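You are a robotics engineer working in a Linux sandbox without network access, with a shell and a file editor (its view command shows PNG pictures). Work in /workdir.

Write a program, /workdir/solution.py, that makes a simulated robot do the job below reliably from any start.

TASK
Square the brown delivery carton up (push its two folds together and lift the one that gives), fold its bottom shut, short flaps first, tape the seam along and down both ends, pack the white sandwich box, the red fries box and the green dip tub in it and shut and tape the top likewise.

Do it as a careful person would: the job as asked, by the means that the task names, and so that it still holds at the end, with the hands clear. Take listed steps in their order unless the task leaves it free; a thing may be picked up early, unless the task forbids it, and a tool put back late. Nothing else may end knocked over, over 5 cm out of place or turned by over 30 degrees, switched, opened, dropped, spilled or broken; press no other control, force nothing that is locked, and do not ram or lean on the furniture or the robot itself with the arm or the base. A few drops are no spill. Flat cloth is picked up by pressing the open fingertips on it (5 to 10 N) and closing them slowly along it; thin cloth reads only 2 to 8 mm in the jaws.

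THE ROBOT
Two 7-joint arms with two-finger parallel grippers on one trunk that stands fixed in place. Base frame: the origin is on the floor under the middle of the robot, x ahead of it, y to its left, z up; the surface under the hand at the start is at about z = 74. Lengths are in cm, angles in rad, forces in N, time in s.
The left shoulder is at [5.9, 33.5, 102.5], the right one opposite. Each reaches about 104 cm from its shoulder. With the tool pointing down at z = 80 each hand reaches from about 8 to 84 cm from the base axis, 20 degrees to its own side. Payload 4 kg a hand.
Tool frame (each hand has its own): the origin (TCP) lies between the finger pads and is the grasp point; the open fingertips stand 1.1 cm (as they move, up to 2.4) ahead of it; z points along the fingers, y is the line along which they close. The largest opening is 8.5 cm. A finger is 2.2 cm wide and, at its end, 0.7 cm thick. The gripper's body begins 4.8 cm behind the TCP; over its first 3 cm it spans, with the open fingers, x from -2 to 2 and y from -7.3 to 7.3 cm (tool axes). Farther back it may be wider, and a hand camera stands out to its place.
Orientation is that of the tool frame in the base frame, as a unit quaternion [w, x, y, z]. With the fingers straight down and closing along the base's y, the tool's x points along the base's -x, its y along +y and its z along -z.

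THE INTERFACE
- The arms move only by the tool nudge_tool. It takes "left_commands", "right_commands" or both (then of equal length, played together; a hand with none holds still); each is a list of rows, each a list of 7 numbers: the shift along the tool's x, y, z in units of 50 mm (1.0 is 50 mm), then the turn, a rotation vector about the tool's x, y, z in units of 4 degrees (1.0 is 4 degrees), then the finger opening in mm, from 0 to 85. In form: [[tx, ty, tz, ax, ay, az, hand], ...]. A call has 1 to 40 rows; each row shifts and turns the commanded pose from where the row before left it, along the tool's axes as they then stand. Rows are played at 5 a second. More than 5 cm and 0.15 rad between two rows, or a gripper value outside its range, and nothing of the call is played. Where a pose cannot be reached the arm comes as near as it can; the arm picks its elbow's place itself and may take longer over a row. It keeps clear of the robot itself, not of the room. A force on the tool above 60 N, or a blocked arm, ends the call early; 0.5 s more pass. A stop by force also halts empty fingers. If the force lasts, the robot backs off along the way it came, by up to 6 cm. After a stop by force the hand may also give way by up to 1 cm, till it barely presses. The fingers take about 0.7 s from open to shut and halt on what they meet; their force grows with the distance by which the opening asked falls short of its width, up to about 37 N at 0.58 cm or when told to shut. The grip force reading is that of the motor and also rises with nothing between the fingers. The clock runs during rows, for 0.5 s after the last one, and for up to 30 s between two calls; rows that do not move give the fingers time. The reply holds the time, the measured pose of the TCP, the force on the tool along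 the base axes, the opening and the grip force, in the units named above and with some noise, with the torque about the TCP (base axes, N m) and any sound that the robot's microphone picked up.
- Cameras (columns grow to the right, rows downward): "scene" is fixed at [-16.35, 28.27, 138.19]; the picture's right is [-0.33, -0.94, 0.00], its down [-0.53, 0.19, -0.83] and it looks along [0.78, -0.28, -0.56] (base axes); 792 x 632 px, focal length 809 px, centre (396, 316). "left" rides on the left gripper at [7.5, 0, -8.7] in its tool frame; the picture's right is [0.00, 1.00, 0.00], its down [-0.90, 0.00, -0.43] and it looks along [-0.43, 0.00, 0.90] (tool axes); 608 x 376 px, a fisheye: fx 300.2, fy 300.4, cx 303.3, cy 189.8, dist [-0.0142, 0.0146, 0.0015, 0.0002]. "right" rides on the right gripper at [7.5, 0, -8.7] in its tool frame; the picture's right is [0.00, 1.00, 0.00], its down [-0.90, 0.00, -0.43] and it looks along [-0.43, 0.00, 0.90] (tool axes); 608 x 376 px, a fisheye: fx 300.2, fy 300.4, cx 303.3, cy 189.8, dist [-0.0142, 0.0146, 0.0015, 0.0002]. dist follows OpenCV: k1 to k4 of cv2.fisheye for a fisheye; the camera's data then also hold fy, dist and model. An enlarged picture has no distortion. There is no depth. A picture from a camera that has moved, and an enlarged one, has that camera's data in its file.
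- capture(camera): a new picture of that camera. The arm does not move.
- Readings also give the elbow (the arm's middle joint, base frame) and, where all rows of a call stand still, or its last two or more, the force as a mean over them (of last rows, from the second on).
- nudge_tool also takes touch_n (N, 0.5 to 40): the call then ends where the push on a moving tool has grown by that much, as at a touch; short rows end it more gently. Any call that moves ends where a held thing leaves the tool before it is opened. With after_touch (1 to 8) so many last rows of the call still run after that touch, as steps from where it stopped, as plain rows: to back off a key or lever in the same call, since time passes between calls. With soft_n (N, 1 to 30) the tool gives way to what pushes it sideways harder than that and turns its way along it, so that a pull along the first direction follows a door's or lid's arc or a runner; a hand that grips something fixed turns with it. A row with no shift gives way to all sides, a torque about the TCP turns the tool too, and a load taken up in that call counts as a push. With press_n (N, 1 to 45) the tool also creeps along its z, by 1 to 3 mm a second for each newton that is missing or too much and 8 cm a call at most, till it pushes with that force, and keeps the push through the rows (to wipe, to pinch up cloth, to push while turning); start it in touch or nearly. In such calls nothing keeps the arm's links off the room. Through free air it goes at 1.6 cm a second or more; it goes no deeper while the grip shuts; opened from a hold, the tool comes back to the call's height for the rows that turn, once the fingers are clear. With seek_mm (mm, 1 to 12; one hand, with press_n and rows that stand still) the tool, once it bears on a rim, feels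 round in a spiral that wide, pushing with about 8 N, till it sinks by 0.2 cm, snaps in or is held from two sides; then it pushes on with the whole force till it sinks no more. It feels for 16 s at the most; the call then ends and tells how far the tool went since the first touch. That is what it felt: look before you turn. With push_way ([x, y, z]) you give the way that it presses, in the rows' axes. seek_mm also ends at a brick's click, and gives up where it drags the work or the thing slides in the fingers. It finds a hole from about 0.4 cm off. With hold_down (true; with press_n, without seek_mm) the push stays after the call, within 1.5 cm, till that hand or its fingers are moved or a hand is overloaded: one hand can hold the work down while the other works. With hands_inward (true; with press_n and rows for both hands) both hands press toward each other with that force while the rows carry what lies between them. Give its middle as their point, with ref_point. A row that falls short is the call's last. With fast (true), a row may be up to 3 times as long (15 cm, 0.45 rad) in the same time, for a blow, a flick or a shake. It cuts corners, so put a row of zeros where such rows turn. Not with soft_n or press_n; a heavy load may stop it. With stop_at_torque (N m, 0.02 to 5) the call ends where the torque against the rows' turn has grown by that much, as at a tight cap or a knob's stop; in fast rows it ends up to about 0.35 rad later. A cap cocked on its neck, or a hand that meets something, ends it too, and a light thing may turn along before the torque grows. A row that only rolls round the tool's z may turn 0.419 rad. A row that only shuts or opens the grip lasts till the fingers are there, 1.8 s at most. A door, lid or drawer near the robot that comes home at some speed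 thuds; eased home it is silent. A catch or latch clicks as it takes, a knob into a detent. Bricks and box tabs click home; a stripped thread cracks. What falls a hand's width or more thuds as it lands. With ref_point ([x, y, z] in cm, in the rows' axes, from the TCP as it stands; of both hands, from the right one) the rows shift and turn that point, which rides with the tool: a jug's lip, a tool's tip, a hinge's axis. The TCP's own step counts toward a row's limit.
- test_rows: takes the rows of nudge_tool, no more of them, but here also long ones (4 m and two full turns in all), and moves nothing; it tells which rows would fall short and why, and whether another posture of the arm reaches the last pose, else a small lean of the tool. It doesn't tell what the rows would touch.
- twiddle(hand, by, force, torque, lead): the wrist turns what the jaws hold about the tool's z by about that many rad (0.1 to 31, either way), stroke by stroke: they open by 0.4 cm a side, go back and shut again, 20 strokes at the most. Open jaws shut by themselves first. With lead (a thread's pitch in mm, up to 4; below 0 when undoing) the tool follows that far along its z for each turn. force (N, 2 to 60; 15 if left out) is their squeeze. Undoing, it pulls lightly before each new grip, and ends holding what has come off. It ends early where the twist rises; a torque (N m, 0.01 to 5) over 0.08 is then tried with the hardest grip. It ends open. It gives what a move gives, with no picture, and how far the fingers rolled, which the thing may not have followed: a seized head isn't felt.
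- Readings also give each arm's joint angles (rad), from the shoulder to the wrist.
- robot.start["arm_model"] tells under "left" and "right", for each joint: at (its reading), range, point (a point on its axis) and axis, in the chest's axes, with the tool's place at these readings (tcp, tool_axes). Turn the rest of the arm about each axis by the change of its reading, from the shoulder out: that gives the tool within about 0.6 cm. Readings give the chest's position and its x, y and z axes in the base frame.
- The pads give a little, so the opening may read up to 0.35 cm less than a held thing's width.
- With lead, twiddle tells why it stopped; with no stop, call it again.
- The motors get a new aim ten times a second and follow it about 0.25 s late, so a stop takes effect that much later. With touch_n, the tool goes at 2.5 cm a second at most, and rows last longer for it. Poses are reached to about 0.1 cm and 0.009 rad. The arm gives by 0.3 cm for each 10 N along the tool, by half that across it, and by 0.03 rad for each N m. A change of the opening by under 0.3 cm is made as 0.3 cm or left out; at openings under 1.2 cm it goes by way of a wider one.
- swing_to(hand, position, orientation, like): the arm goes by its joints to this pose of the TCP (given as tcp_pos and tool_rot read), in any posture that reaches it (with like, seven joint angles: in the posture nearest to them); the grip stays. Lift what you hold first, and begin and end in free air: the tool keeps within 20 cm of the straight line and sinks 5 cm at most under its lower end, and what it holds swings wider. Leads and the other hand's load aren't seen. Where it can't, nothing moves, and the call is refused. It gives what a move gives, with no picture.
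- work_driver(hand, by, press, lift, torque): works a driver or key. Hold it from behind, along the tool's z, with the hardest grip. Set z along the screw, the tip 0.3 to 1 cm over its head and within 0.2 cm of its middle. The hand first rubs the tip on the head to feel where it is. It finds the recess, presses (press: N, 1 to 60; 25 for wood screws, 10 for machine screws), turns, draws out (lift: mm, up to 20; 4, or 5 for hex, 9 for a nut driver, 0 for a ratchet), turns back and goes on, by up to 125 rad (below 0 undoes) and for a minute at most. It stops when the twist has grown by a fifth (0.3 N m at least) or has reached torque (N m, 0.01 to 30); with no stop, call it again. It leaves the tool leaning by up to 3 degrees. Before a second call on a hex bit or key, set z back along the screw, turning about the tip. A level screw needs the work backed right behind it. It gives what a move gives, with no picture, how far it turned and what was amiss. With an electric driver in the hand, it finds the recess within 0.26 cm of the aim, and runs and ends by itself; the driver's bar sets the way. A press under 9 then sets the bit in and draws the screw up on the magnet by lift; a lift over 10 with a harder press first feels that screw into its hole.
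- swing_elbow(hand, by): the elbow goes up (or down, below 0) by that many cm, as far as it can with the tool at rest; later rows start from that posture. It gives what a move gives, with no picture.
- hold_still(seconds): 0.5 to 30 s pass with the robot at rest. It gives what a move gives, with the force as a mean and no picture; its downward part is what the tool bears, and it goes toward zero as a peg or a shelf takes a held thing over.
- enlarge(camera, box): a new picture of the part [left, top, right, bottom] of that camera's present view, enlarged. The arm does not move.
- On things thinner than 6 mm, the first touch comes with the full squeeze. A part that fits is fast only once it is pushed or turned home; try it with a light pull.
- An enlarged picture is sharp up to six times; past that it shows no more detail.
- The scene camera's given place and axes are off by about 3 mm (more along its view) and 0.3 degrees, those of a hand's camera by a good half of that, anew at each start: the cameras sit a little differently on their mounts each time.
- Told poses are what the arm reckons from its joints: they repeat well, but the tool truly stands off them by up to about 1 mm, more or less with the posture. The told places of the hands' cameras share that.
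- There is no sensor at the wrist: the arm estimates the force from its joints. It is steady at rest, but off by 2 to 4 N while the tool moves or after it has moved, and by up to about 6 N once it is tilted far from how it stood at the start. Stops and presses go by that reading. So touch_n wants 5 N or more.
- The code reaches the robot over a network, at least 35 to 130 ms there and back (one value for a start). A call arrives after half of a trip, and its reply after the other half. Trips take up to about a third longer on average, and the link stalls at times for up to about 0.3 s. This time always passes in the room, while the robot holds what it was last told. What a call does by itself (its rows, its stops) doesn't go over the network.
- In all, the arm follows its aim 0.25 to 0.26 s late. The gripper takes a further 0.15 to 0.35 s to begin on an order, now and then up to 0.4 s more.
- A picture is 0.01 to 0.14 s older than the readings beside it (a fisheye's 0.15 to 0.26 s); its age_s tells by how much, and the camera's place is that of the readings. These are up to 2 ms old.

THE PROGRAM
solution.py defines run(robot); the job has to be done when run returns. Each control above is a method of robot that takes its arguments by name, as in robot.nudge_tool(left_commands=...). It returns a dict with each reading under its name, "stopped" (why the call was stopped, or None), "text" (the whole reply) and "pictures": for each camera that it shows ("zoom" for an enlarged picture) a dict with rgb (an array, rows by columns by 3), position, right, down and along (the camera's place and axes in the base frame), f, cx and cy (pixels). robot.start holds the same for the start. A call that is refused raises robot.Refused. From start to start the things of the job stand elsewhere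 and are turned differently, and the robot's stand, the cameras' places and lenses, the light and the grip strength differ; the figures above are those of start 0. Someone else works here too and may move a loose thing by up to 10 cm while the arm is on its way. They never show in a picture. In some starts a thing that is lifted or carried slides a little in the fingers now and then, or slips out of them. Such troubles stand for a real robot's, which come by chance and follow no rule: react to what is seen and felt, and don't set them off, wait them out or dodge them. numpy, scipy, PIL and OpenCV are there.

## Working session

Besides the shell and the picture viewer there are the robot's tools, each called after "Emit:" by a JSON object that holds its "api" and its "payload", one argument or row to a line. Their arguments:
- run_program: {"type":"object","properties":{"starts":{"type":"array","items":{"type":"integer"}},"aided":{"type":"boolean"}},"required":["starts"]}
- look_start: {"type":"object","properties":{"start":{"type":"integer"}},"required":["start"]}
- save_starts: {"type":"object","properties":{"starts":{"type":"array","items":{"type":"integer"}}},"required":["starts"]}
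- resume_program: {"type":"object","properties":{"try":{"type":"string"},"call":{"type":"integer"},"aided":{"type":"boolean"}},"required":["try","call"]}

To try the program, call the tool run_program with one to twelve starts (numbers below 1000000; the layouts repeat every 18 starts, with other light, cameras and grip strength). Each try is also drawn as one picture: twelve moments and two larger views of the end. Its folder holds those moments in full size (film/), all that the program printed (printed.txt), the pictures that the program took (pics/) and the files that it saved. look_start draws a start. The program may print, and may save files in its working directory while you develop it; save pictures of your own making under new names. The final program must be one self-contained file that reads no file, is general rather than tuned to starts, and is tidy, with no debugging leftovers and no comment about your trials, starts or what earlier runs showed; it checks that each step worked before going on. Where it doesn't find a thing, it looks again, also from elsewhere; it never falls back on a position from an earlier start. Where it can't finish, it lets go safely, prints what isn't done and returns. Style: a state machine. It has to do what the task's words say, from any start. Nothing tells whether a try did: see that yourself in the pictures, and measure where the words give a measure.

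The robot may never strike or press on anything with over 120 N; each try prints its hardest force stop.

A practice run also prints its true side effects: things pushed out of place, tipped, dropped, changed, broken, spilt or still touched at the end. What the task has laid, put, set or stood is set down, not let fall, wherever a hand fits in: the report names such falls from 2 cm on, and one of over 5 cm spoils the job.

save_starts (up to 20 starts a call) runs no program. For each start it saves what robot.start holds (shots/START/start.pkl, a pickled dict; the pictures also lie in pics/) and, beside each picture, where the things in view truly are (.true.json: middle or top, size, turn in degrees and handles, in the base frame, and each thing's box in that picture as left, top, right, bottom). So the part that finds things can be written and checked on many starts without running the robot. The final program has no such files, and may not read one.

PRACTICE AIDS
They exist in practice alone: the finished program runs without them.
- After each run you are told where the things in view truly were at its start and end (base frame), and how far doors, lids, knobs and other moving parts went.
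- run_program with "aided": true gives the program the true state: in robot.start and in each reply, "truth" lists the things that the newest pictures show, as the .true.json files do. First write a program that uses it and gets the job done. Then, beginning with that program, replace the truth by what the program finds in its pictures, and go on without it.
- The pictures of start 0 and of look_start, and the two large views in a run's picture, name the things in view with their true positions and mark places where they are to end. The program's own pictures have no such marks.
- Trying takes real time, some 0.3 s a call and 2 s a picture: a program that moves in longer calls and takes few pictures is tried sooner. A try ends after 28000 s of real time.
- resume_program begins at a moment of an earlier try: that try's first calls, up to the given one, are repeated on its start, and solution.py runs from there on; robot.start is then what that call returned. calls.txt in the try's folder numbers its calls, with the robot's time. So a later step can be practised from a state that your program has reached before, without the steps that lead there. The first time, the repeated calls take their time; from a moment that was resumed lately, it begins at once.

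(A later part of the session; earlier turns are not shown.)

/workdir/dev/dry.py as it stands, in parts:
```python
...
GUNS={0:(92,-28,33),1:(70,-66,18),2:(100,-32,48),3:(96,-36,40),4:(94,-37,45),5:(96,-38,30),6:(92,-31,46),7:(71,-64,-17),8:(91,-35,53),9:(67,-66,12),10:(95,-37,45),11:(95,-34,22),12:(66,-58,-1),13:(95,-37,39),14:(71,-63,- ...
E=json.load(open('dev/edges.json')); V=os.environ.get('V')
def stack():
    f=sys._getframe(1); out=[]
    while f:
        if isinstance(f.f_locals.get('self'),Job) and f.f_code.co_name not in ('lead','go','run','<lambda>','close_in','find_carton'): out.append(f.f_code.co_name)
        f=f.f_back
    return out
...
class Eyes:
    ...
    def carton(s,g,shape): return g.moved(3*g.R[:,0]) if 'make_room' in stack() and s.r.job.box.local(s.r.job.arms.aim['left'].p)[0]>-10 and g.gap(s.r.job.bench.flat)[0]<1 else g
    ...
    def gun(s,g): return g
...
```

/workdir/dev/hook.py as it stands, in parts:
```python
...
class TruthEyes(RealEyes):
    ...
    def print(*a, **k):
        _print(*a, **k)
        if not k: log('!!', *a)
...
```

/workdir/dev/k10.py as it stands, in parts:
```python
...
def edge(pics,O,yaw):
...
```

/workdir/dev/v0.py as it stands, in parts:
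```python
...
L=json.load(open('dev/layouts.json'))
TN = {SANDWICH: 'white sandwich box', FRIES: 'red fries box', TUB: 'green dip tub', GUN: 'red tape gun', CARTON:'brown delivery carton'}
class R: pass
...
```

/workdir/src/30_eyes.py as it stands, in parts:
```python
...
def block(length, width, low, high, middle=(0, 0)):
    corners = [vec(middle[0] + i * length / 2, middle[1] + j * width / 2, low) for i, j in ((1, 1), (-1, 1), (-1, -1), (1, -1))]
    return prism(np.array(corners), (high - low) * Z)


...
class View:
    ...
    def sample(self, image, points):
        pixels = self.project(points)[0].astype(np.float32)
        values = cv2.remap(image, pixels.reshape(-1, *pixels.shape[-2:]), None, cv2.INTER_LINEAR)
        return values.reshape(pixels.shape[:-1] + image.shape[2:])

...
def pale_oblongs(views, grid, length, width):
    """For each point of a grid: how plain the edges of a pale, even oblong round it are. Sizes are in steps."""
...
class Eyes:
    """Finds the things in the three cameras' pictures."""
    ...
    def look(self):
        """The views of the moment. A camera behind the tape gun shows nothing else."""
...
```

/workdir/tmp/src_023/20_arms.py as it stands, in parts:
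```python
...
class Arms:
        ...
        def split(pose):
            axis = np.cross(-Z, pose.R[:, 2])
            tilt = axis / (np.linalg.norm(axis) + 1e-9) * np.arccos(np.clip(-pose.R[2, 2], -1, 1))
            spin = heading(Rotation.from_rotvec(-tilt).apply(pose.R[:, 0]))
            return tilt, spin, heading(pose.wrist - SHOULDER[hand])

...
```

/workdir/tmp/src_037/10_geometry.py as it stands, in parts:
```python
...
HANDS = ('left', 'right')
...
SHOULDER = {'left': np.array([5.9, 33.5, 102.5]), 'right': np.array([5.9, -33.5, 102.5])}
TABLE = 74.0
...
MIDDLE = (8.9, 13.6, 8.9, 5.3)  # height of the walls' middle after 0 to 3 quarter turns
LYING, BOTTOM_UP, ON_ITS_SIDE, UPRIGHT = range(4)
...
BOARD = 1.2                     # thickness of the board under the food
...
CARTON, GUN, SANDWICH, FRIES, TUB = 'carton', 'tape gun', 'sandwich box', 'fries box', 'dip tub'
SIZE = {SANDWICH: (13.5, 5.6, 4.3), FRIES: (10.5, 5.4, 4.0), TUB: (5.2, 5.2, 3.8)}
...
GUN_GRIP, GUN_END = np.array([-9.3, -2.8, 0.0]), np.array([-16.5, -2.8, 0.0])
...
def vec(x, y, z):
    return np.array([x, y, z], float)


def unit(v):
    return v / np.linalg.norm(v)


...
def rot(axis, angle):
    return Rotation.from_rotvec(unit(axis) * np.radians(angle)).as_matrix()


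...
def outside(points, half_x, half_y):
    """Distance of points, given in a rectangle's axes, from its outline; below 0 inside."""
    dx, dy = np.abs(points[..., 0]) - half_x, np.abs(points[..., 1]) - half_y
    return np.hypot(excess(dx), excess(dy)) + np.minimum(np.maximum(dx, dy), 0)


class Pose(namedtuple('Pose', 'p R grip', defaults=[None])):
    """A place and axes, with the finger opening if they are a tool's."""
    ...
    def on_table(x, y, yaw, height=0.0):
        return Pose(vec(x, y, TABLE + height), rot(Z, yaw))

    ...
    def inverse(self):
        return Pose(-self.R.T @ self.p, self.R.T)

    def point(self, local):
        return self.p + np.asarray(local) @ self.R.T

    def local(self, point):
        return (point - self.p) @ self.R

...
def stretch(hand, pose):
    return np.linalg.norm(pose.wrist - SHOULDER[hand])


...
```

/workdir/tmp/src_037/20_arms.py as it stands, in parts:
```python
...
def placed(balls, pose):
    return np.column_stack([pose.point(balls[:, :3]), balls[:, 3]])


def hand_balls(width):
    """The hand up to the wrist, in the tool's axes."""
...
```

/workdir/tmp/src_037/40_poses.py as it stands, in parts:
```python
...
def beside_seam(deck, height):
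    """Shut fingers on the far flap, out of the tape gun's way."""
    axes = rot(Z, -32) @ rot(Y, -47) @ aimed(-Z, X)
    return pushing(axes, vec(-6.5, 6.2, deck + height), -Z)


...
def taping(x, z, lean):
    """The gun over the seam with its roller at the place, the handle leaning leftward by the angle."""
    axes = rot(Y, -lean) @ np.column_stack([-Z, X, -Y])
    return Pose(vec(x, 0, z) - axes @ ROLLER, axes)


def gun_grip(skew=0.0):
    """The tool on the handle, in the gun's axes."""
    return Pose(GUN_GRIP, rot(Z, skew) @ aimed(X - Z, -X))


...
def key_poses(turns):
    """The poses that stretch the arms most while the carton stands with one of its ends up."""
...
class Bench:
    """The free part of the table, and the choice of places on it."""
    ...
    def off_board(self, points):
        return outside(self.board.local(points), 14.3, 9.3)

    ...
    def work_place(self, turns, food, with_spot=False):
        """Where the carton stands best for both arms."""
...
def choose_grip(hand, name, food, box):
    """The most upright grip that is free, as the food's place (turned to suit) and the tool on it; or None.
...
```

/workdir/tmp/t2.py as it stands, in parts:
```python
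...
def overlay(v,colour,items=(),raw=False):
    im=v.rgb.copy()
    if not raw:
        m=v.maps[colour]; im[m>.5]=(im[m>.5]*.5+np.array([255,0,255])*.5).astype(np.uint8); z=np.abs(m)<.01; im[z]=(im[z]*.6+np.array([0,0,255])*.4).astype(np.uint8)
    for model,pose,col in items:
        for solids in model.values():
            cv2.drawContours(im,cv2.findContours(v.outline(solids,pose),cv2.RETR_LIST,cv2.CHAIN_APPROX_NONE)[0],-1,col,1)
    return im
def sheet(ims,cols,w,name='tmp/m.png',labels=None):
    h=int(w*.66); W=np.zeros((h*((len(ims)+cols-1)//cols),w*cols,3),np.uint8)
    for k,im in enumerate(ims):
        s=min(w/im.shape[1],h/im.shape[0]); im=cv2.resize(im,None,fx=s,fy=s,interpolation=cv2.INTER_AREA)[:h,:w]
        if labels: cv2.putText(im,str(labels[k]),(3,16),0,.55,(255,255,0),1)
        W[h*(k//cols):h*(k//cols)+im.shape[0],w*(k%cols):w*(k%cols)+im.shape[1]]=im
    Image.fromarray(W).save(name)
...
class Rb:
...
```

View /workdir/tmp/m.png

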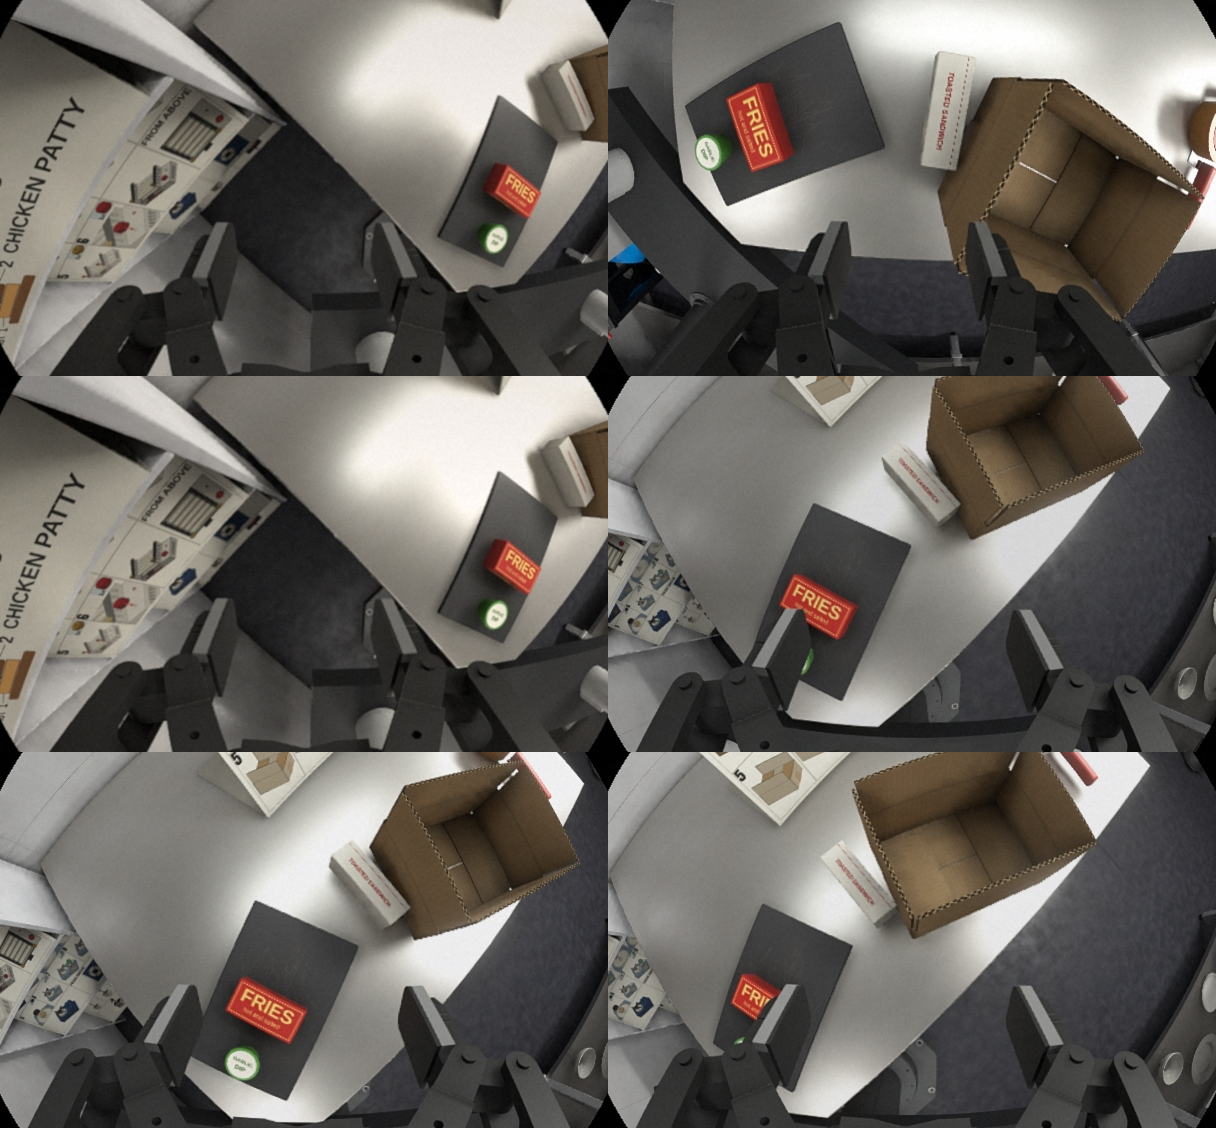

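```bash
cd /workdir
cat dry.sh vt.sh; cat dev/dry.py | head -120; cat dev/v31.py; ls dev
```

```text
#!/bin/bash
cd /workdir; cat src/*.py > tmp/t_dry$$.py; echo 'import os' >> tmp/t_dry$$.py; cat dev/v0.py dev/dry.py >> tmp/t_dry$$.py; OMP_NUM_THREADS=1 python3 tmp/t_dry$$.py "$@"; rm tmp/t_dry$$.py
#!/bin/bash
cd /workdir; n=$1; shift; cat src/10_geometry.py src/20_arms.py src/3*.py src/40_poses.py dev/v0.py dev/$n.py > tmp/t_$n.py; python3 tmp/t_$n.py "$@"
# kinematic dry run of the whole job on the known layouts
import traceback
GUNS={0:(92,-28,33),1:(70,-66,18),2:(100,-32,48),3:(96,-36,40),4:(94,-37,45),5:(96,-38,30),6:(92,-31,46),7:(71,-64,-17),8:(91,-35,53),9:(67,-66,12),10:(95,-37,45),11:(95,-34,22),12:(66,-58,-1),13:(95,-37,39),14:(71,-63,-1),15:(77,-58,-1),16:(95,-37,41),17:(99,-36,55)}
E=json.load(open('dev/edges.json')); V=os.environ.get('V')
def stack():
    f=sys._getframe(1); out=[]
    while f:
        if isinstance(f.f_locals.get('self'),Job) and f.f_code.co_name not in ('lead','go','run','<lambda>','close_in','find_carton'): out.append(f.f_code.co_name)
        f=f.f_back
    return out
class Fake:
    class Refused(Exception): pass
    def __init__(s,st):
        s.link={h:Linkage(st,h) for h in HANDS}; s.q={h:np.array(st[h+'_joint angles'],float) for h in HANDS}
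        s.cmd={h:s.link[h].poses(s.q[h][None])[0] for h in HANDS}; s.grip=dict.fromkeys(HANDS,85); s.t=0; s.notes=[]; s.swings=0; s.ts=0; s.job=None
        s.start={**st,**s.reply()}; s.worst={}
    def reply(s,text=''):
        r={'text':text+'\nheard: rip snap','stopped':None,'time_s':s.t}; st=stack()
        for h in HANDS:
            p,R,P,_=s.link[h].forward(s.q[h][None]); x,y,z,w=Rotation.from_matrix(R[0]).as_quat(); wd=s.grip[h]/10
            if 'fold_long' in st and h=='left': wd=max(wd,.45)
            if ('pick' in st or s.job and s.job.arms.carrying[h]) and wd<7: wd+=.4
            if h=='right' and s.job and ('take_handle' in st or 'fetch_gun' in st or s.job.arms.carrying[h]==GUN): wd=max(wd,2.2)
            r.update({h+'_tcp_pos':p[0],h+'_tool_rot':[w,x,y,z],h+'_joint angles':s.q[h],h+'_elbow':P[0,3],h+'_width':wd,h+'_finger_force':20,h+'_ft_force':[0,0,0]})
        return r
    def note(s,key,v):
        s.worst[key]=max(s.worst.get(key,-9),v)
    def nudge_tool(s,touch_n=None,**c):
        n=len(next(iter(c.values()))); s.t+=.6; where='<'.join(stack()[:2])
        for k in range(n):
            s.t+=.2; text=''
            for key,rows in c.items():
                h=key[:-9]; row=np.array(rows[k]); assert np.linalg.norm(row[:3])<=1 and np.radians(4)*np.linalg.norm(row[3:6])<=.15 and 0<=row[6]<=85,row
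                s.cmd[h]=s.cmd[h]@Pose(5*row[:3],Rotation.from_rotvec(np.radians(4)*row[3:6]).as_matrix()); s.grip[h]=row[6]
                q,m=s.link[h].approach(s.q[h][None],s.cmd[h],5); s.q[h]=q[0]; d,a=s.link[h].poses(q)[0].gap(s.cmd[h])
                if not 'travel' in [f.name for f in traceback.extract_stack()]:
                    s.note((where,h[0],'lim'),(np.abs(q[0])-s.link[h].ends+.25).max()); s.note((where,h[0],'sing'),.2-abs(q[0][5]))
                if d>.4 or a>2:
                    text+=f'{h} hand out of reach, approached: row {k+1} (\n'; s.cmd[h]=s.link[h].poses(q)[0]; s.notes.append(f'short {where} {h[0]} {d:.1f} {a:.0f} q{q[0].round(1)}')
            if os.environ.get('Q') and re.search(os.environ['Q'],where) and 'right_commands' in c and k%3==0: print('     ',where,k,s.q['right'].round(1),s.job.box.local(s.cmd['right'].p).round(0))
            if text: break
        return s.reply(text)
    def swing_to(s,hand,position,orientation,like):
        w,x,y,z=orientation; g=Pose(np.array(position),Rotation.from_quat([x,y,z,w]).as_matrix())
        q,m=s.link[hand].approach(np.array([like]),g,20); dt=1+2.8*np.abs(q[0]-s.q[hand]).max(); s.t+=dt; s.ts+=dt; s.swings+=1
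        s.q[hand]=q[0]; s.cmd[hand]=s.link[hand].poses(q)[0]
        if V: print('     swing',hand,q[0].round(1),f'{dt:.0f}s')
        return s.reply()
    def hold_still(s,seconds): s.t+=seconds; return s.reply()
class Eyes:
    def __init__(s,robot,arms): s.r=robot
    def survey(s):
        l=L[str(START)]; f={n:Pose.on_table(*l[TN[n]]['centre'][:2],l[TN[n]]['yaw'],BOARD*(n!=CARTON)) for n in (CARTON,*SIZE)}
        f[GUN]=Pose.on_table(*GUNS[START],3); return f
    def table_edge(s,flat):
        a,d=E[str(START)]; R=rot(Z,a); return Pose(R[:,1]*d+TABLE*Z,R)
    def carton(s,g,shape): return g.moved(3*g.R[:,0]) if 'make_room' in stack() and s.r.job.box.local(s.r.job.arms.aim['left'].p)[0]>-10 and g.gap(s.r.job.bench.flat)[0]<1 else g
    def likeliest(s,box,shapes): return shapes[0],box
    def gun(s,g): return g
    def food(s,n,g): return g
    def __getattr__(s,n): return lambda *a:True
Arms.spread=lambda s,b:1
_di=Job.draw_in
def draw_in(s):
    print(' draw',s.bench.flat.local(s.box.p)[0].round(),overreach(s.box),end=''); return _di(s)
Job.draw_in=draw_in
_up=upending
def upending(l,u,room):
    w=_up(l,u,room)
    if stack()[0]=='tape':
        b=placed(thing_balls(GUN), gun_grip().inverse()); j=room.__self__
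        print(' up',j.box.local(w[4].p).round(0),'%.1f'%min((room(placed(b,p)[:,:3])-b[:,3]).min() for p in w),end='')
    return w
Roller.load=lambda s:9
Arms.lag=lambda s,h:(lambda j:j.box.R[:,0]*.37*max(0,13.6-(j.box.inverse()@s.aim[h]@s.held[h].inverse()).point(ROLLER)[0])+.35*Z)(s.robot.job)
_travel=Arms.travel; _arc=Arms._arc; _risk=Arms._risk; RISKS=[]
def risk(s,h,p):
    r=_risk(s,h,p); RISKS.append(r); return r
Arms._risk=risk
_swing=Arms._swing; _move=Arms.move
def swing(s,h,q,g):
    if s.carrying[h]: s.robot.notes.append(f'LADEN SWING {stack()[:2]} {h} {s.carrying[h]} {s.joints(h).round(1)} -> {q.round(1)}')
    RISKS.clear(); _swing(s,h,q,g); s.robot.note(('<'.join(stack()[:2]),h[0],'swingrisk'),min(RISKS)-1.5)
Arms._swing=swing
def travel(s,**w):
    where='<'.join(stack()[:2]); start=dict(s.aim); n=s.robot.swings
    rk={h:_risk(s,h,_arc(s,h,listed(w[h])[0])) for h in w}
    _travel(s,**w)
    for h in w:
        way=listed(w[h]); st=s.linkage[h].strain(s.joints(h)[None],s._dense(h,way[0],way))[0]
        s.robot.note((where,h[0],'strain'),st-1.5)
        if s.robot.swings==n: s.robot.note((where,h[0],'risk'),rk[h]-1.5)
        if V: print(f'  {where} {h[0]} q{s.joints(h).round(1)} strain {st:.1f} risk {rk[h]:.1f}')
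Arms.travel=travel
for START in map(int,sys.argv[1:] or range(18)):
    t0=time.time(); r=Fake(pickle.load(open(f'shots/{START}/start.pkl','rb'))); j=r.job=Job(r); print('==',START,end=' '); j.run(j.survey)
    print(f'  {r.t:.0f}s swings {r.swings} {r.ts:.0f}s cpu {time.time()-t0:.0f}', '; '.join(f'{a} {h} {k} {v:.1f}' for (a,h,k),v in r.worst.items() if v>.05))
    for n in r.notes[:5]: print('    ',n)
import os
exec(open('dev/dry.py').read().split('def stack')[0])
for s in range(18):
    l=L[str(s)]; f={n:Pose.on_table(*l[TN[n]]['centre'][:2],l[TN[n]]['yaw'],BOARD*(n!=CARTON)) for n in (CARTON,*SIZE)}
    flat=f.pop(CARTON); a,d=E[str(s)]; R=rot(Z,a); b=Bench(flat,Pose(R[:,1]*d+TABLE*Z,R),Pose.on_table(*GUNS[s],3),f)
    w=b.work_place(BOTTOM_UP,f); far=not all(choose_grip('right',n,f,w) for n in f); w=b.work_place(UPRIGHT,f,far); o=f'{s} '
    for n in list(f):
        h='right' if choose_grip('right',n,f,w) else 'left'; t,g=choose_grip(h,n,f,w); f.pop(n)
        o+=f' {n[:3]} {h[0]} j{jostling(t@g,f):.2f} tilt{np.degrees(np.arccos(-(t@g).R[2,2])):.0f}'
    print(o)
dry.py
dry2.py
ed.py
edges.json
exp1.py
exp10.py
exp11.py
exp12.py
exp13.py
exp14.py
exp15.py
exp16.py
exp17.py
exp18.py
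exp2.py
exp3.py
exp4.py
exp5.py
exp6.py
exp7.py
exp8.py
exp9.py
hook.py
k1.py
k10.py
k2.py
k3.py
k4.py
k5.py
k6.py
k7.py
k8.py
k9.py
layouts.json
lib.py
p1.py
util.py
v0.py
v1.py
v10.py
v11.py
v12.py
v13.py
v14.py
v15.py
v16.py
v17.py
v18.py
v19.py
v1b.py
v2.py
v20.py
v21.py
v22.py
v23.py
v24.py
v25.py
v26.py
v27.py
v28.py
v29.py
v3.py
v30.py
v31.py
v32.py
v33.py
v34.py
v35.py
v36.py
v4.py
v5.py
v6.py
v7.py
v8.py
v9.py
x1.py
x2.py
```

```bash
cd /workdir && cat dev/v0.py; cat dev/v36.py | head -50; cat > dev/v37.py <<'E'
import os
exec(open('dev/dry.py').read().split('def stack')[0])
def setup(s):
    l=L[str(s)]; f={n:Pose.on_table(*l[TN[n]]['centre'][:2],l[TN[n]]['yaw'],BOARD*(n!=CARTON)) for n in (CARTON,*SIZE)}
    flat=f.pop(CARTON); a,d=E[str(s)]; R=rot(Z,a); return Bench(flat,Pose(R[:,1]*d+TABLE*Z,R),Pose.on_table(*GUNS[s],3),f),f
if __name__=='__main__' and 'NOMAIN' not in globals():
  for s in range(18):
    b,f=setup(s)
    w=b.work_place(BOTTOM_UP,f); far=not all(choose_grip('right',n,f,w) for n in f); u=b.work_place(UPRIGHT,f,far)
    o=f'{s:2} edge {b.edge.yaw:.0f} flat {b.flat.yaw:.0f} d{b.edge.local(b.flat.p)[1]:.0f} '
    for t,p in ((BOTTOM_UP,w),(UPRIGHT,u)):
        ring=p.point(np.array([vec(i*12.4,j*8.9,0) for i in (-1,0,1) for j in (-1,0,1)]))
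        o+=f'| {p.p[:2]} {p.yaw:.0f} e30 {b.edge.local(p.point(vec(30,0,0)))[1]:4.1f} edge {b.edge.local(ring)[:,1].min():4.1f} leaf {18.5-b.flat.local(ring)[:,1].max():4.1f} board {b.off_board(ring).min():4.1f} gun {outside(b.gun.local(ring)-GUN_GRIP,25,14).min():4.1f} reach {max(stretch(h,p@q) for h,q in key_poses(t)):.0f} '
    print(o)
E
./vt.sh v37
```

```text
import pickle,json,time,sys,glob
from PIL import Image
np.set_printoptions(precision=2,suppress=True,linewidth=200)
L=json.load(open('dev/layouts.json'))
TN = {SANDWICH: 'white sandwich box', FRIES: 'red fries box', TUB: 'green dip tub', GUN: 'red tape gun', CARTON:'brown delivery carton'}
class R: pass
ST0=pickle.load(open("shots/0/start.pkl","rb"))
def arms_of(reading,carrying=None):
    r=R(); r.start={**ST0,**reading}; a=Arms(r,None)
    if carrying:
        a.carrying=carrying
        for h,t in carrying.items():
            if t: a.held[h]=gun_grip() if t==GUN else food_grip(t,36 if t==TUB else 5)
    return a
def overlay(v,colour,items=(),raw=False):
    im=v.rgb.copy()
    if not raw:
        m=v.maps[colour]; im[m>.5]=(im[m>.5]*.5+np.array([255,0,255])*.5).astype(np.uint8); z=np.abs(m)<.01; im[z]=(im[z]*.6+np.array([0,0,255])*.4).astype(np.uint8)
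    for model,pose,col in items:
        for solids in model.values():
            cv2.drawContours(im,cv2.findContours(v.outline(solids,pose),cv2.RETR_LIST,cv2.CHAIN_APPROX_NONE)[0],-1,col,1)
    return im
def sheet(ims,cols,w,name='tmp/m.png',labels=None):
    h=int(w*.66); W=np.zeros((h*((len(ims)+cols-1)//cols),w*cols,3),np.uint8)
    for k,im in enumerate(ims):
        s=min(w/im.shape[1],h/im.shape[0]); im=cv2.resize(im,None,fx=s,fy=s,interpolation=cv2.INTER_AREA)[:h,:w]
        if labels: cv2.putText(im,str(labels[k]),(3,16),0,.55,(255,255,0),1)
        W[h*(k//cols):h*(k//cols)+im.shape[0],w*(k%cols):w*(k%cols)+im.shape[1]]=im
    Image.fromarray(W).save(name)
def start_views(s):
    st=pickle.load(open(f'shots/{s}/start.pkl','rb')); a=arms_of(st)
    return [View(st['pictures'][c],a) for c in ('scene','left','right')]

def unplain(v):
    if isinstance(v,tuple) and v and isinstance(v[0],str) and v[0]=='Pose': return Pose(v[1],v[2])
    if isinstance(v,tuple) and v and isinstance(v[0],str) and v[0]=='Shape': return Shape(*v[1:])
    if isinstance(v,list): return [unplain(x) for x in v]
    return v
def load(f):
    r=pickle.load(open(f,'rb'))
    for k in ('guess','shape','shapes','held'):
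        if k in r: r[k]=unplain(r[k])
    for p in r['pics'].values(): p['rgb']=cv2.imdecode(p['png'],1)
    return r
class Rb:
    def __init__(s,pics): s.pics=pics
    def capture(s,camera): return {'pictures':s.pics}
def eyes_of(r):
    a=arms_of(r['reading'],r['carrying'])
    if r.get('held'):
        for h,v in zip(HANDS,r['held']):
            if v: a.held[h]=v
    return Eyes(Rb(r['pics']),a)
files=[]
for f in sorted(glob.glob('runs/036_*/look_*_food.pkl')):
    r=load(f); t=r['truth'][TN[SANDWICH]]
    if r['name']==SANDWICH and t['tilt']>45: files.append(f)
files+=[f for f in sorted(glob.glob('runs/035_*/look_*_food.pkl'))[::3] if load(f)['name']==SANDWICH]
def parts(views, grid, length, width):
    shades = np.array([view.sample(view.shade, grid) for view in views])
    bare = np.array([view.sample(view.maps['bare'], grid) for view in views])
    shown = (np.abs(bare) > 0.99).astype(np.float32)
    def mean(values, size):
        return cv2.blur((values * shown).sum(0), size) / np.maximum(cv2.blur(shown.sum(0), size), 1.5)
    edges, inside = [], (length - 6, width - 6); G=[]
    for axis, strip, half in ((1, (length - 8, 1), width // 2), (2, (1, width - 6), length // 2)):
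        steps = np.gradient(shades, axis=axis) / 0.06; G.append(steps)
        plainness = mean(np.minimum(np.abs([cv2.blur(step, tuple(np.minimum(strip, 16))) for step in steps]), 1), strip)
        edges += [np.roll(plainness, side * half, axis - 1) for side in (-1, 1)]
    g=np.hypot(*G); base=(np.min(edges, 0) + np.mean(edges, 0)) / 2; f=lambda m: mean(m.astype(np.float32),inside)
    col=bare<0
    closed=np.array([cv2.morphologyEx(s,cv2.MORPH_CLOSE,square(5)) for s in shades]); gc=np.hypot(*np.gradient(closed,axis=(1,2)))/.06
    return [base-f(col|(shades<-.9)|(g>.7)), base-f(col|(shades<-.9)|(g>1.5)), base-f(col|(shades<-.9)|(gc>.7)), base-2*f(col|(shades<-.9)|(gc>.7)), base-2*f((closed<-.9)|(gc>.7))-f(col)]
span=np.arange(-120,120)/4; grid = np.stack(np.meshgrid(span, span, [0.0]), -1)[:, :, 0]; near=np.linalg.norm(grid,axis=2)<23
for f in files[int(sys.argv[1])::2]:
    r=load(f); t=r['truth'][TN[SANDWICH]]; e=eyes_of(r); c=np.array(t['centre']); g=r['guess']; v=e.look(); T=np.zeros(5); F=np.zeros(5)
    for (w,h),turn in product(((5.6,4.3),(4.3,5.6)),range(-90,90,3)):
        fr=Pose(vec(*g.p[:2],75.2 if t['foot_top_z'][0]>75 else 74),rot(Z,g.yaw+turn)); P=fr.point(grid+h*Z); S=np.array(parts(v,P,54,round(4*w)))*near
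        d=np.linalg.norm((P-c)[...,:2],axis=2); ok=(d<1)&(abs(wrap(fr.yaw-t['yaw'],180))<6)
        if ok.any(): T=np.maximum(T,S[:,ok].max(1))
        F=np.maximum(F,S[:,d>3].max(1))
    print(f[14:17],f[23:27],f"t{t['tilt']:3}",' '.join(f'{100*a:3.0f}/{100*b:<3.0f}' for a,b in zip(T,F)),flush=True)
 0 edge -45 flat -61 d20 | [ 64. -13.] -65 e30  6.1 edge  3.7 leaf  9.3 board 17.2 gun  3.1 reach 68 | [ 66. -12.] -62 e30  9.7 edge  6.3 leaf  7.7 board 16.5 gun  3.3 reach 66 
 1 edge -90 flat -99 d18 | [ 61. -20.] -68 e30 27.8 edge  3.7 leaf  6.4 board  7.1 gun 22.3 reach 68 | [ 61. -23.] -68 e30 27.8 edge  3.7 leaf  5.9 board  8.6 gun 19.5 reach 68 
 2 edge -45 flat -48 d18 | [ 65. -10.] -62 e30  5.4 edge  2.1 leaf 10.5 board 17.8 gun 14.8 reach 69 | [ 68. -12.] -62 e30  6.2 edge  2.8 leaf  9.6 board 20.5 gun 11.3 reach 68 
 3 edge -45 flat -44 d24 | [ 64. -14.] -65 e30  5.5 edge  3.2 leaf 14.5 board 16.5 gun 11.9 reach 68 | [ 66. -16.] -62 e30  7.0 edge  3.6 leaf 15.0 board 19.6 gun  9.4 reach 68 
 4 edge -45 flat -45 d19 | [ 62. -19.] -65 e30  5.9 edge  3.5 leaf  9.0 board  8.6 gun  9.5 reach 67 | [ 63. -20.] -65 e30  5.9 edge  3.5 leaf  9.0 board 10.0 gun  8.0 reach 67 
 5 edge -45 flat -33 d17 | [ 62. -19.] -65 e30  5.7 edge  3.3 leaf  5.6 board  8.3 gun  9.1 reach 67 | [ 63. -20.] -65 e30  5.7 edge  3.3 leaf  5.8 board  9.4 gun  7.8 reach 67 
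 6 edge -45 flat -53 d18 | [ 64. -14.] -65 e30  5.5 edge  3.2 leaf  9.0 board  5.7 gun  6.0 reach 68 | [ 66. -18.] -65 e30  4.1 edge  1.8 leaf  9.9 board 10.1 gun  1.8 reach 69 
 7 edge -90 flat -100 d16 | [ 61. -20.] -68 e30 27.7 edge  3.6 leaf  3.4 board  9.7 gun 12.7 reach 68 | [ 60. -24.] -68 e30 26.7 edge  2.6 leaf  3.7 board 13.7 gun  8.6 reach 67 
 8 edge -45 flat -53 d21 | [ 62. -19.] -65 e30  5.4 edge  3.1 leaf 11.5 board 12.6 gun  6.5 reach 67 | [ 64. -20.] -65 e30  6.1 edge  3.8 leaf 10.5 board 14.6 gun  4.3 reach 68 
 9 edge -90 flat -101 d23 | [ 61. -20.] -68 e30 27.3 edge  3.2 leaf 11.3 board  6.6 gun 21.3 reach 68 | [ 61. -23.] -68 e30 27.3 edge  3.2 leaf 10.8 board  7.2 gun 18.4 reach 68 
10 edge -45 flat -55 d20 | [ 62. -19.] -65 e30  5.8 edge  3.4 leaf 10.7 board 14.1 gun 10.2 reach 67 | [ 63. -20.] -65 e30  5.8 edge  3.4 leaf 10.4 board 15.4 gun  8.8 reach 67 
11 edge -45 flat -57 d17 | [ 64. -14.] -65 e30  5.5 edge  3.1 leaf  9.1 board 13.4 gun  6.1 reach 68 | [ 66. -16.] -65 e30  5.5 edge  3.1 leaf  8.5 board 15.9 gun  3.5 reach 69 
12 edge -90 flat -90 d19 | [ 56. -26.] -71 e30 26.3 edge  4.0 leaf  8.5 board 17.6 gun  5.9 reach 68 | [ 57. -27.] -68 e30 28.7 edge  4.6 leaf  7.1 board 18.2 gun  4.7 reach 66 
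13 edge -45 flat -45 d19 | [ 63. -19.] -65 e30  6.1 edge  3.7 leaf  8.3 board  8.5 gun  8.7 reach 68 | [ 64. -20.] -65 e30  6.1 edge  3.7 leaf  8.3 board  9.9 gun  7.3 reach 68 
14 edge -90 flat -90 d19 | [ 61. -20.] -68 e30 27.5 edge  3.4 leaf  8.1 board  6.5 gun 16.7 reach 68 | [ 61. -23.] -68 e30 27.5 edge  3.4 leaf  8.1 board  8.7 gun 13.7 reach 68 
15 edge -90 flat -90 d19 | [ 65. -15.] -65 e30 27.9 edge  1.9 leaf  8.7 board  5.2 gun 16.5 reach 69 | [ 65. -22.] -65 e30 27.9 edge  1.9 leaf  8.7 board 11.0 gun  9.5 reach 70 
16 edge -45 flat -45 d19 | [ 63. -19.] -65 e30  6.3 edge  4.0 leaf  8.3 board  7.6 gun  9.0 reach 68 | [ 63. -20.] -65 e30  5.6 edge  3.3 leaf  9.0 board  8.4 gun  8.3 reach 67 
17 edge -46 flat -46 d14 | [ 64. -15.] -65 e30  5.9 edge  3.2 leaf  4.1 board  6.5 gun 14.3 reach 68 | [ 65. -16.] -65 e30  6.0 edge  3.3 leaf  4.1 board  7.9 gun 12.9 reach 68 
```

```bash
cd /workdir && cat > dev/v38.py <<'E'
NOMAIN=1
exec(open('dev/v37.py').read())
b,f=setup(3)
names='turner shortL longfar longnear onlong beside pivot shortR onshort tapeR tapeL berth'.split()
print(' '*22,' '.join(f'{n:>8}' for n in names))
for t in (BOTTOM_UP,UPRIGHT):
  for x,y,yaw in ((64,-14,-65),(64,-10,-60),(64,-10,-55),(62,-8,-55),(66,-10,-55),(62,-8,-50),(60,-8,-50),(66,-8,-58)):
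    p=Pose.on_table(x,y,yaw); deck=MIDDLE[t]+5.3
    left,right=((p@pose).wrist - SHOULDER['left'] for pose in (beside_seam(deck, 0), taping(-14, deck - 5, 58) @ gun_grip()))
    print(f'{x} {y:3} {yaw} e30 {b.edge.local(p.point(vec(30,0,0)))[1]:4.1f}',' '.join(f'{stretch(h,p@q):8.0f}' for h,q in key_poses(t)), 'cross %.0f'%(np.cross(right, left)[2] / np.hypot(*left[:2])))
E
./vt.sh v38
```

```text
                         turner   shortL  longfar longnear   onlong   beside    pivot   shortR  onshort    tapeR    tapeL    berth
64 -14 -65 e30  5.5       57       62       49       31       58       68       60       60       67       65       57 cross 9
64 -10 -60 e30 10.8       53       60       45       27       56       64       62       62       69       67       57 cross 10
64 -10 -55 e30 13.4       50       60       42       25       55       62       65       64       69       71       52 cross 14
62  -8 -55 e30 13.4       48       58       40       23       52       59       63       62       68       69       54 cross 13
66 -10 -55 e30 14.8       52       62       44       27       56       64       67       66       70       73       53 cross 14
62  -8 -50 e30 16.0       45       58       36       21       51       57       66       64       68       72       50 cross 17
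60  -8 -50 e30 14.6       43       57       35       19       50       55       64       62       66       70       49 cross 18
66  -8 -58 e30 14.7       53       61       46       28       56       65       65       64       71       70       57 cross 10
64 -14 -65 e30  5.5       56       61       49       31       56       66       59       57       64       63       56       61 cross 9
64 -10 -60 e30 10.8       52       58       45       27       53       63       61       59       65       65       56       62 cross 10
64 -10 -55 e30 13.4       49       59       42       25       51       60       64       61       65       69       52       63 cross 14
62  -8 -55 e30 13.4       47       56       40       22       49       58       62       59       64       66       53       62 cross 13
66 -10 -55 e30 14.8       51       60       44       27       53       62       66       63       67       71       52       65 cross 14
62  -8 -50 e30 16.0       44       56       36       21       48       55       65       61       64       70       49       62 cross 17
60  -8 -50 e30 14.6       42       55       34       19       46       53       63       59       63       68       48       60 cross 18
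66  -8 -58 e30 14.7       53       59       46       28       53       63       64       62       68       68       57       65 cross 10
```

```bash
cd /workdir && cat > dev/v39.py <<'E'
# pictures of an unaided run -> views (robot mask from the hand cameras' places)
class FakeArms:
    def __init__(s,pics):
        s.carrying=dict.fromkeys(HANDS); s.reading={}; s.t={}
        c=Pose(vec(7.5,0,-8.7),np.column_stack([[0,1,0],unit(vec(-.9,0,-.43)),unit(vec(-.43,0,.9))]))
        for h in HANDS:
            p=pics[h]; s.t[h]=Pose(np.array(p['position']),np.column_stack([p['right'],p['down'],p['along']]))@c.inverse()
    def balls(s,h): return placed(hand_balls(8.5),s.t[h])
    def load(s,h): return np.zeros((0,4))
    def pose(s,h): return s.t[h]
def eyes_at(run,n):
    pics={}
    for k,c in enumerate(('scene','left','right')):
        f=f'runs/{run}/pics/{n+k:03d}_{c}'; pics[c]=json.load(open(f+'.json')); pics[c]['rgb']=np.array(Image.open(f+'.png').convert('RGB'))
    return Eyes(Rb(pics),FakeArms(pics))
if 'NOMAIN' not in globals():
  ims=[]
  T=Pose.on_table(57.8,-4.1,-140)
  for n in (252,256,260,264):
    e=eyes_at('038_start257',n); v=e.look()
    span=np.arange(-48,48)/4; grid=np.stack(np.meshgrid(span,span,[0.0]),-1)[:,:,0]
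    for yaw in (-143,-140,-137):
        fr=Pose.on_table(57.8,-4.1,yaw); S=pale_oblongs(v,fr.point(grid+5.6*Z),54,17)[40:56,40:56]; print(n,yaw,S.max().round(2),np.unravel_index(S.argmax(),S.shape))
    im=v[2].sample(v[2].rgb,T.point(grid+5.6*Z)); ims.append(cv2.resize(im,None,fx=4,fy=4))
    ims.append(overlay(v[2],'print',[({'a':[block(13.5,4.3,0,5.6)]},T,(0,255,0))]))
  sheet(ims,4,400)
E
./vt.sh v39
```

```text
252 -143 0.37 (np.int64(8), np.int64(8))
252 -140 0.36 (np.int64(8), np.int64(8))
252 -137 0.3 (np.int64(9), np.int64(8))
256 -143 0.34 (np.int64(8), np.int64(7))
256 -140 0.33 (np.int64(8), np.int64(7))
256 -137 0.26 (np.int64(8), np.int64(7))
260 -143 0.35 (np.int64(8), np.int64(8))
260 -140 0.34 (np.int64(8), np.int64(8))
260 -137 0.27 (np.int64(8), np.int64(8))
264 -143 0.33 (np.int64(8), np.int64(8))
264 -140 0.32 (np.int64(8), np.int64(8))
264 -137 0.29 (np.int64(8), np.int64(8))
```

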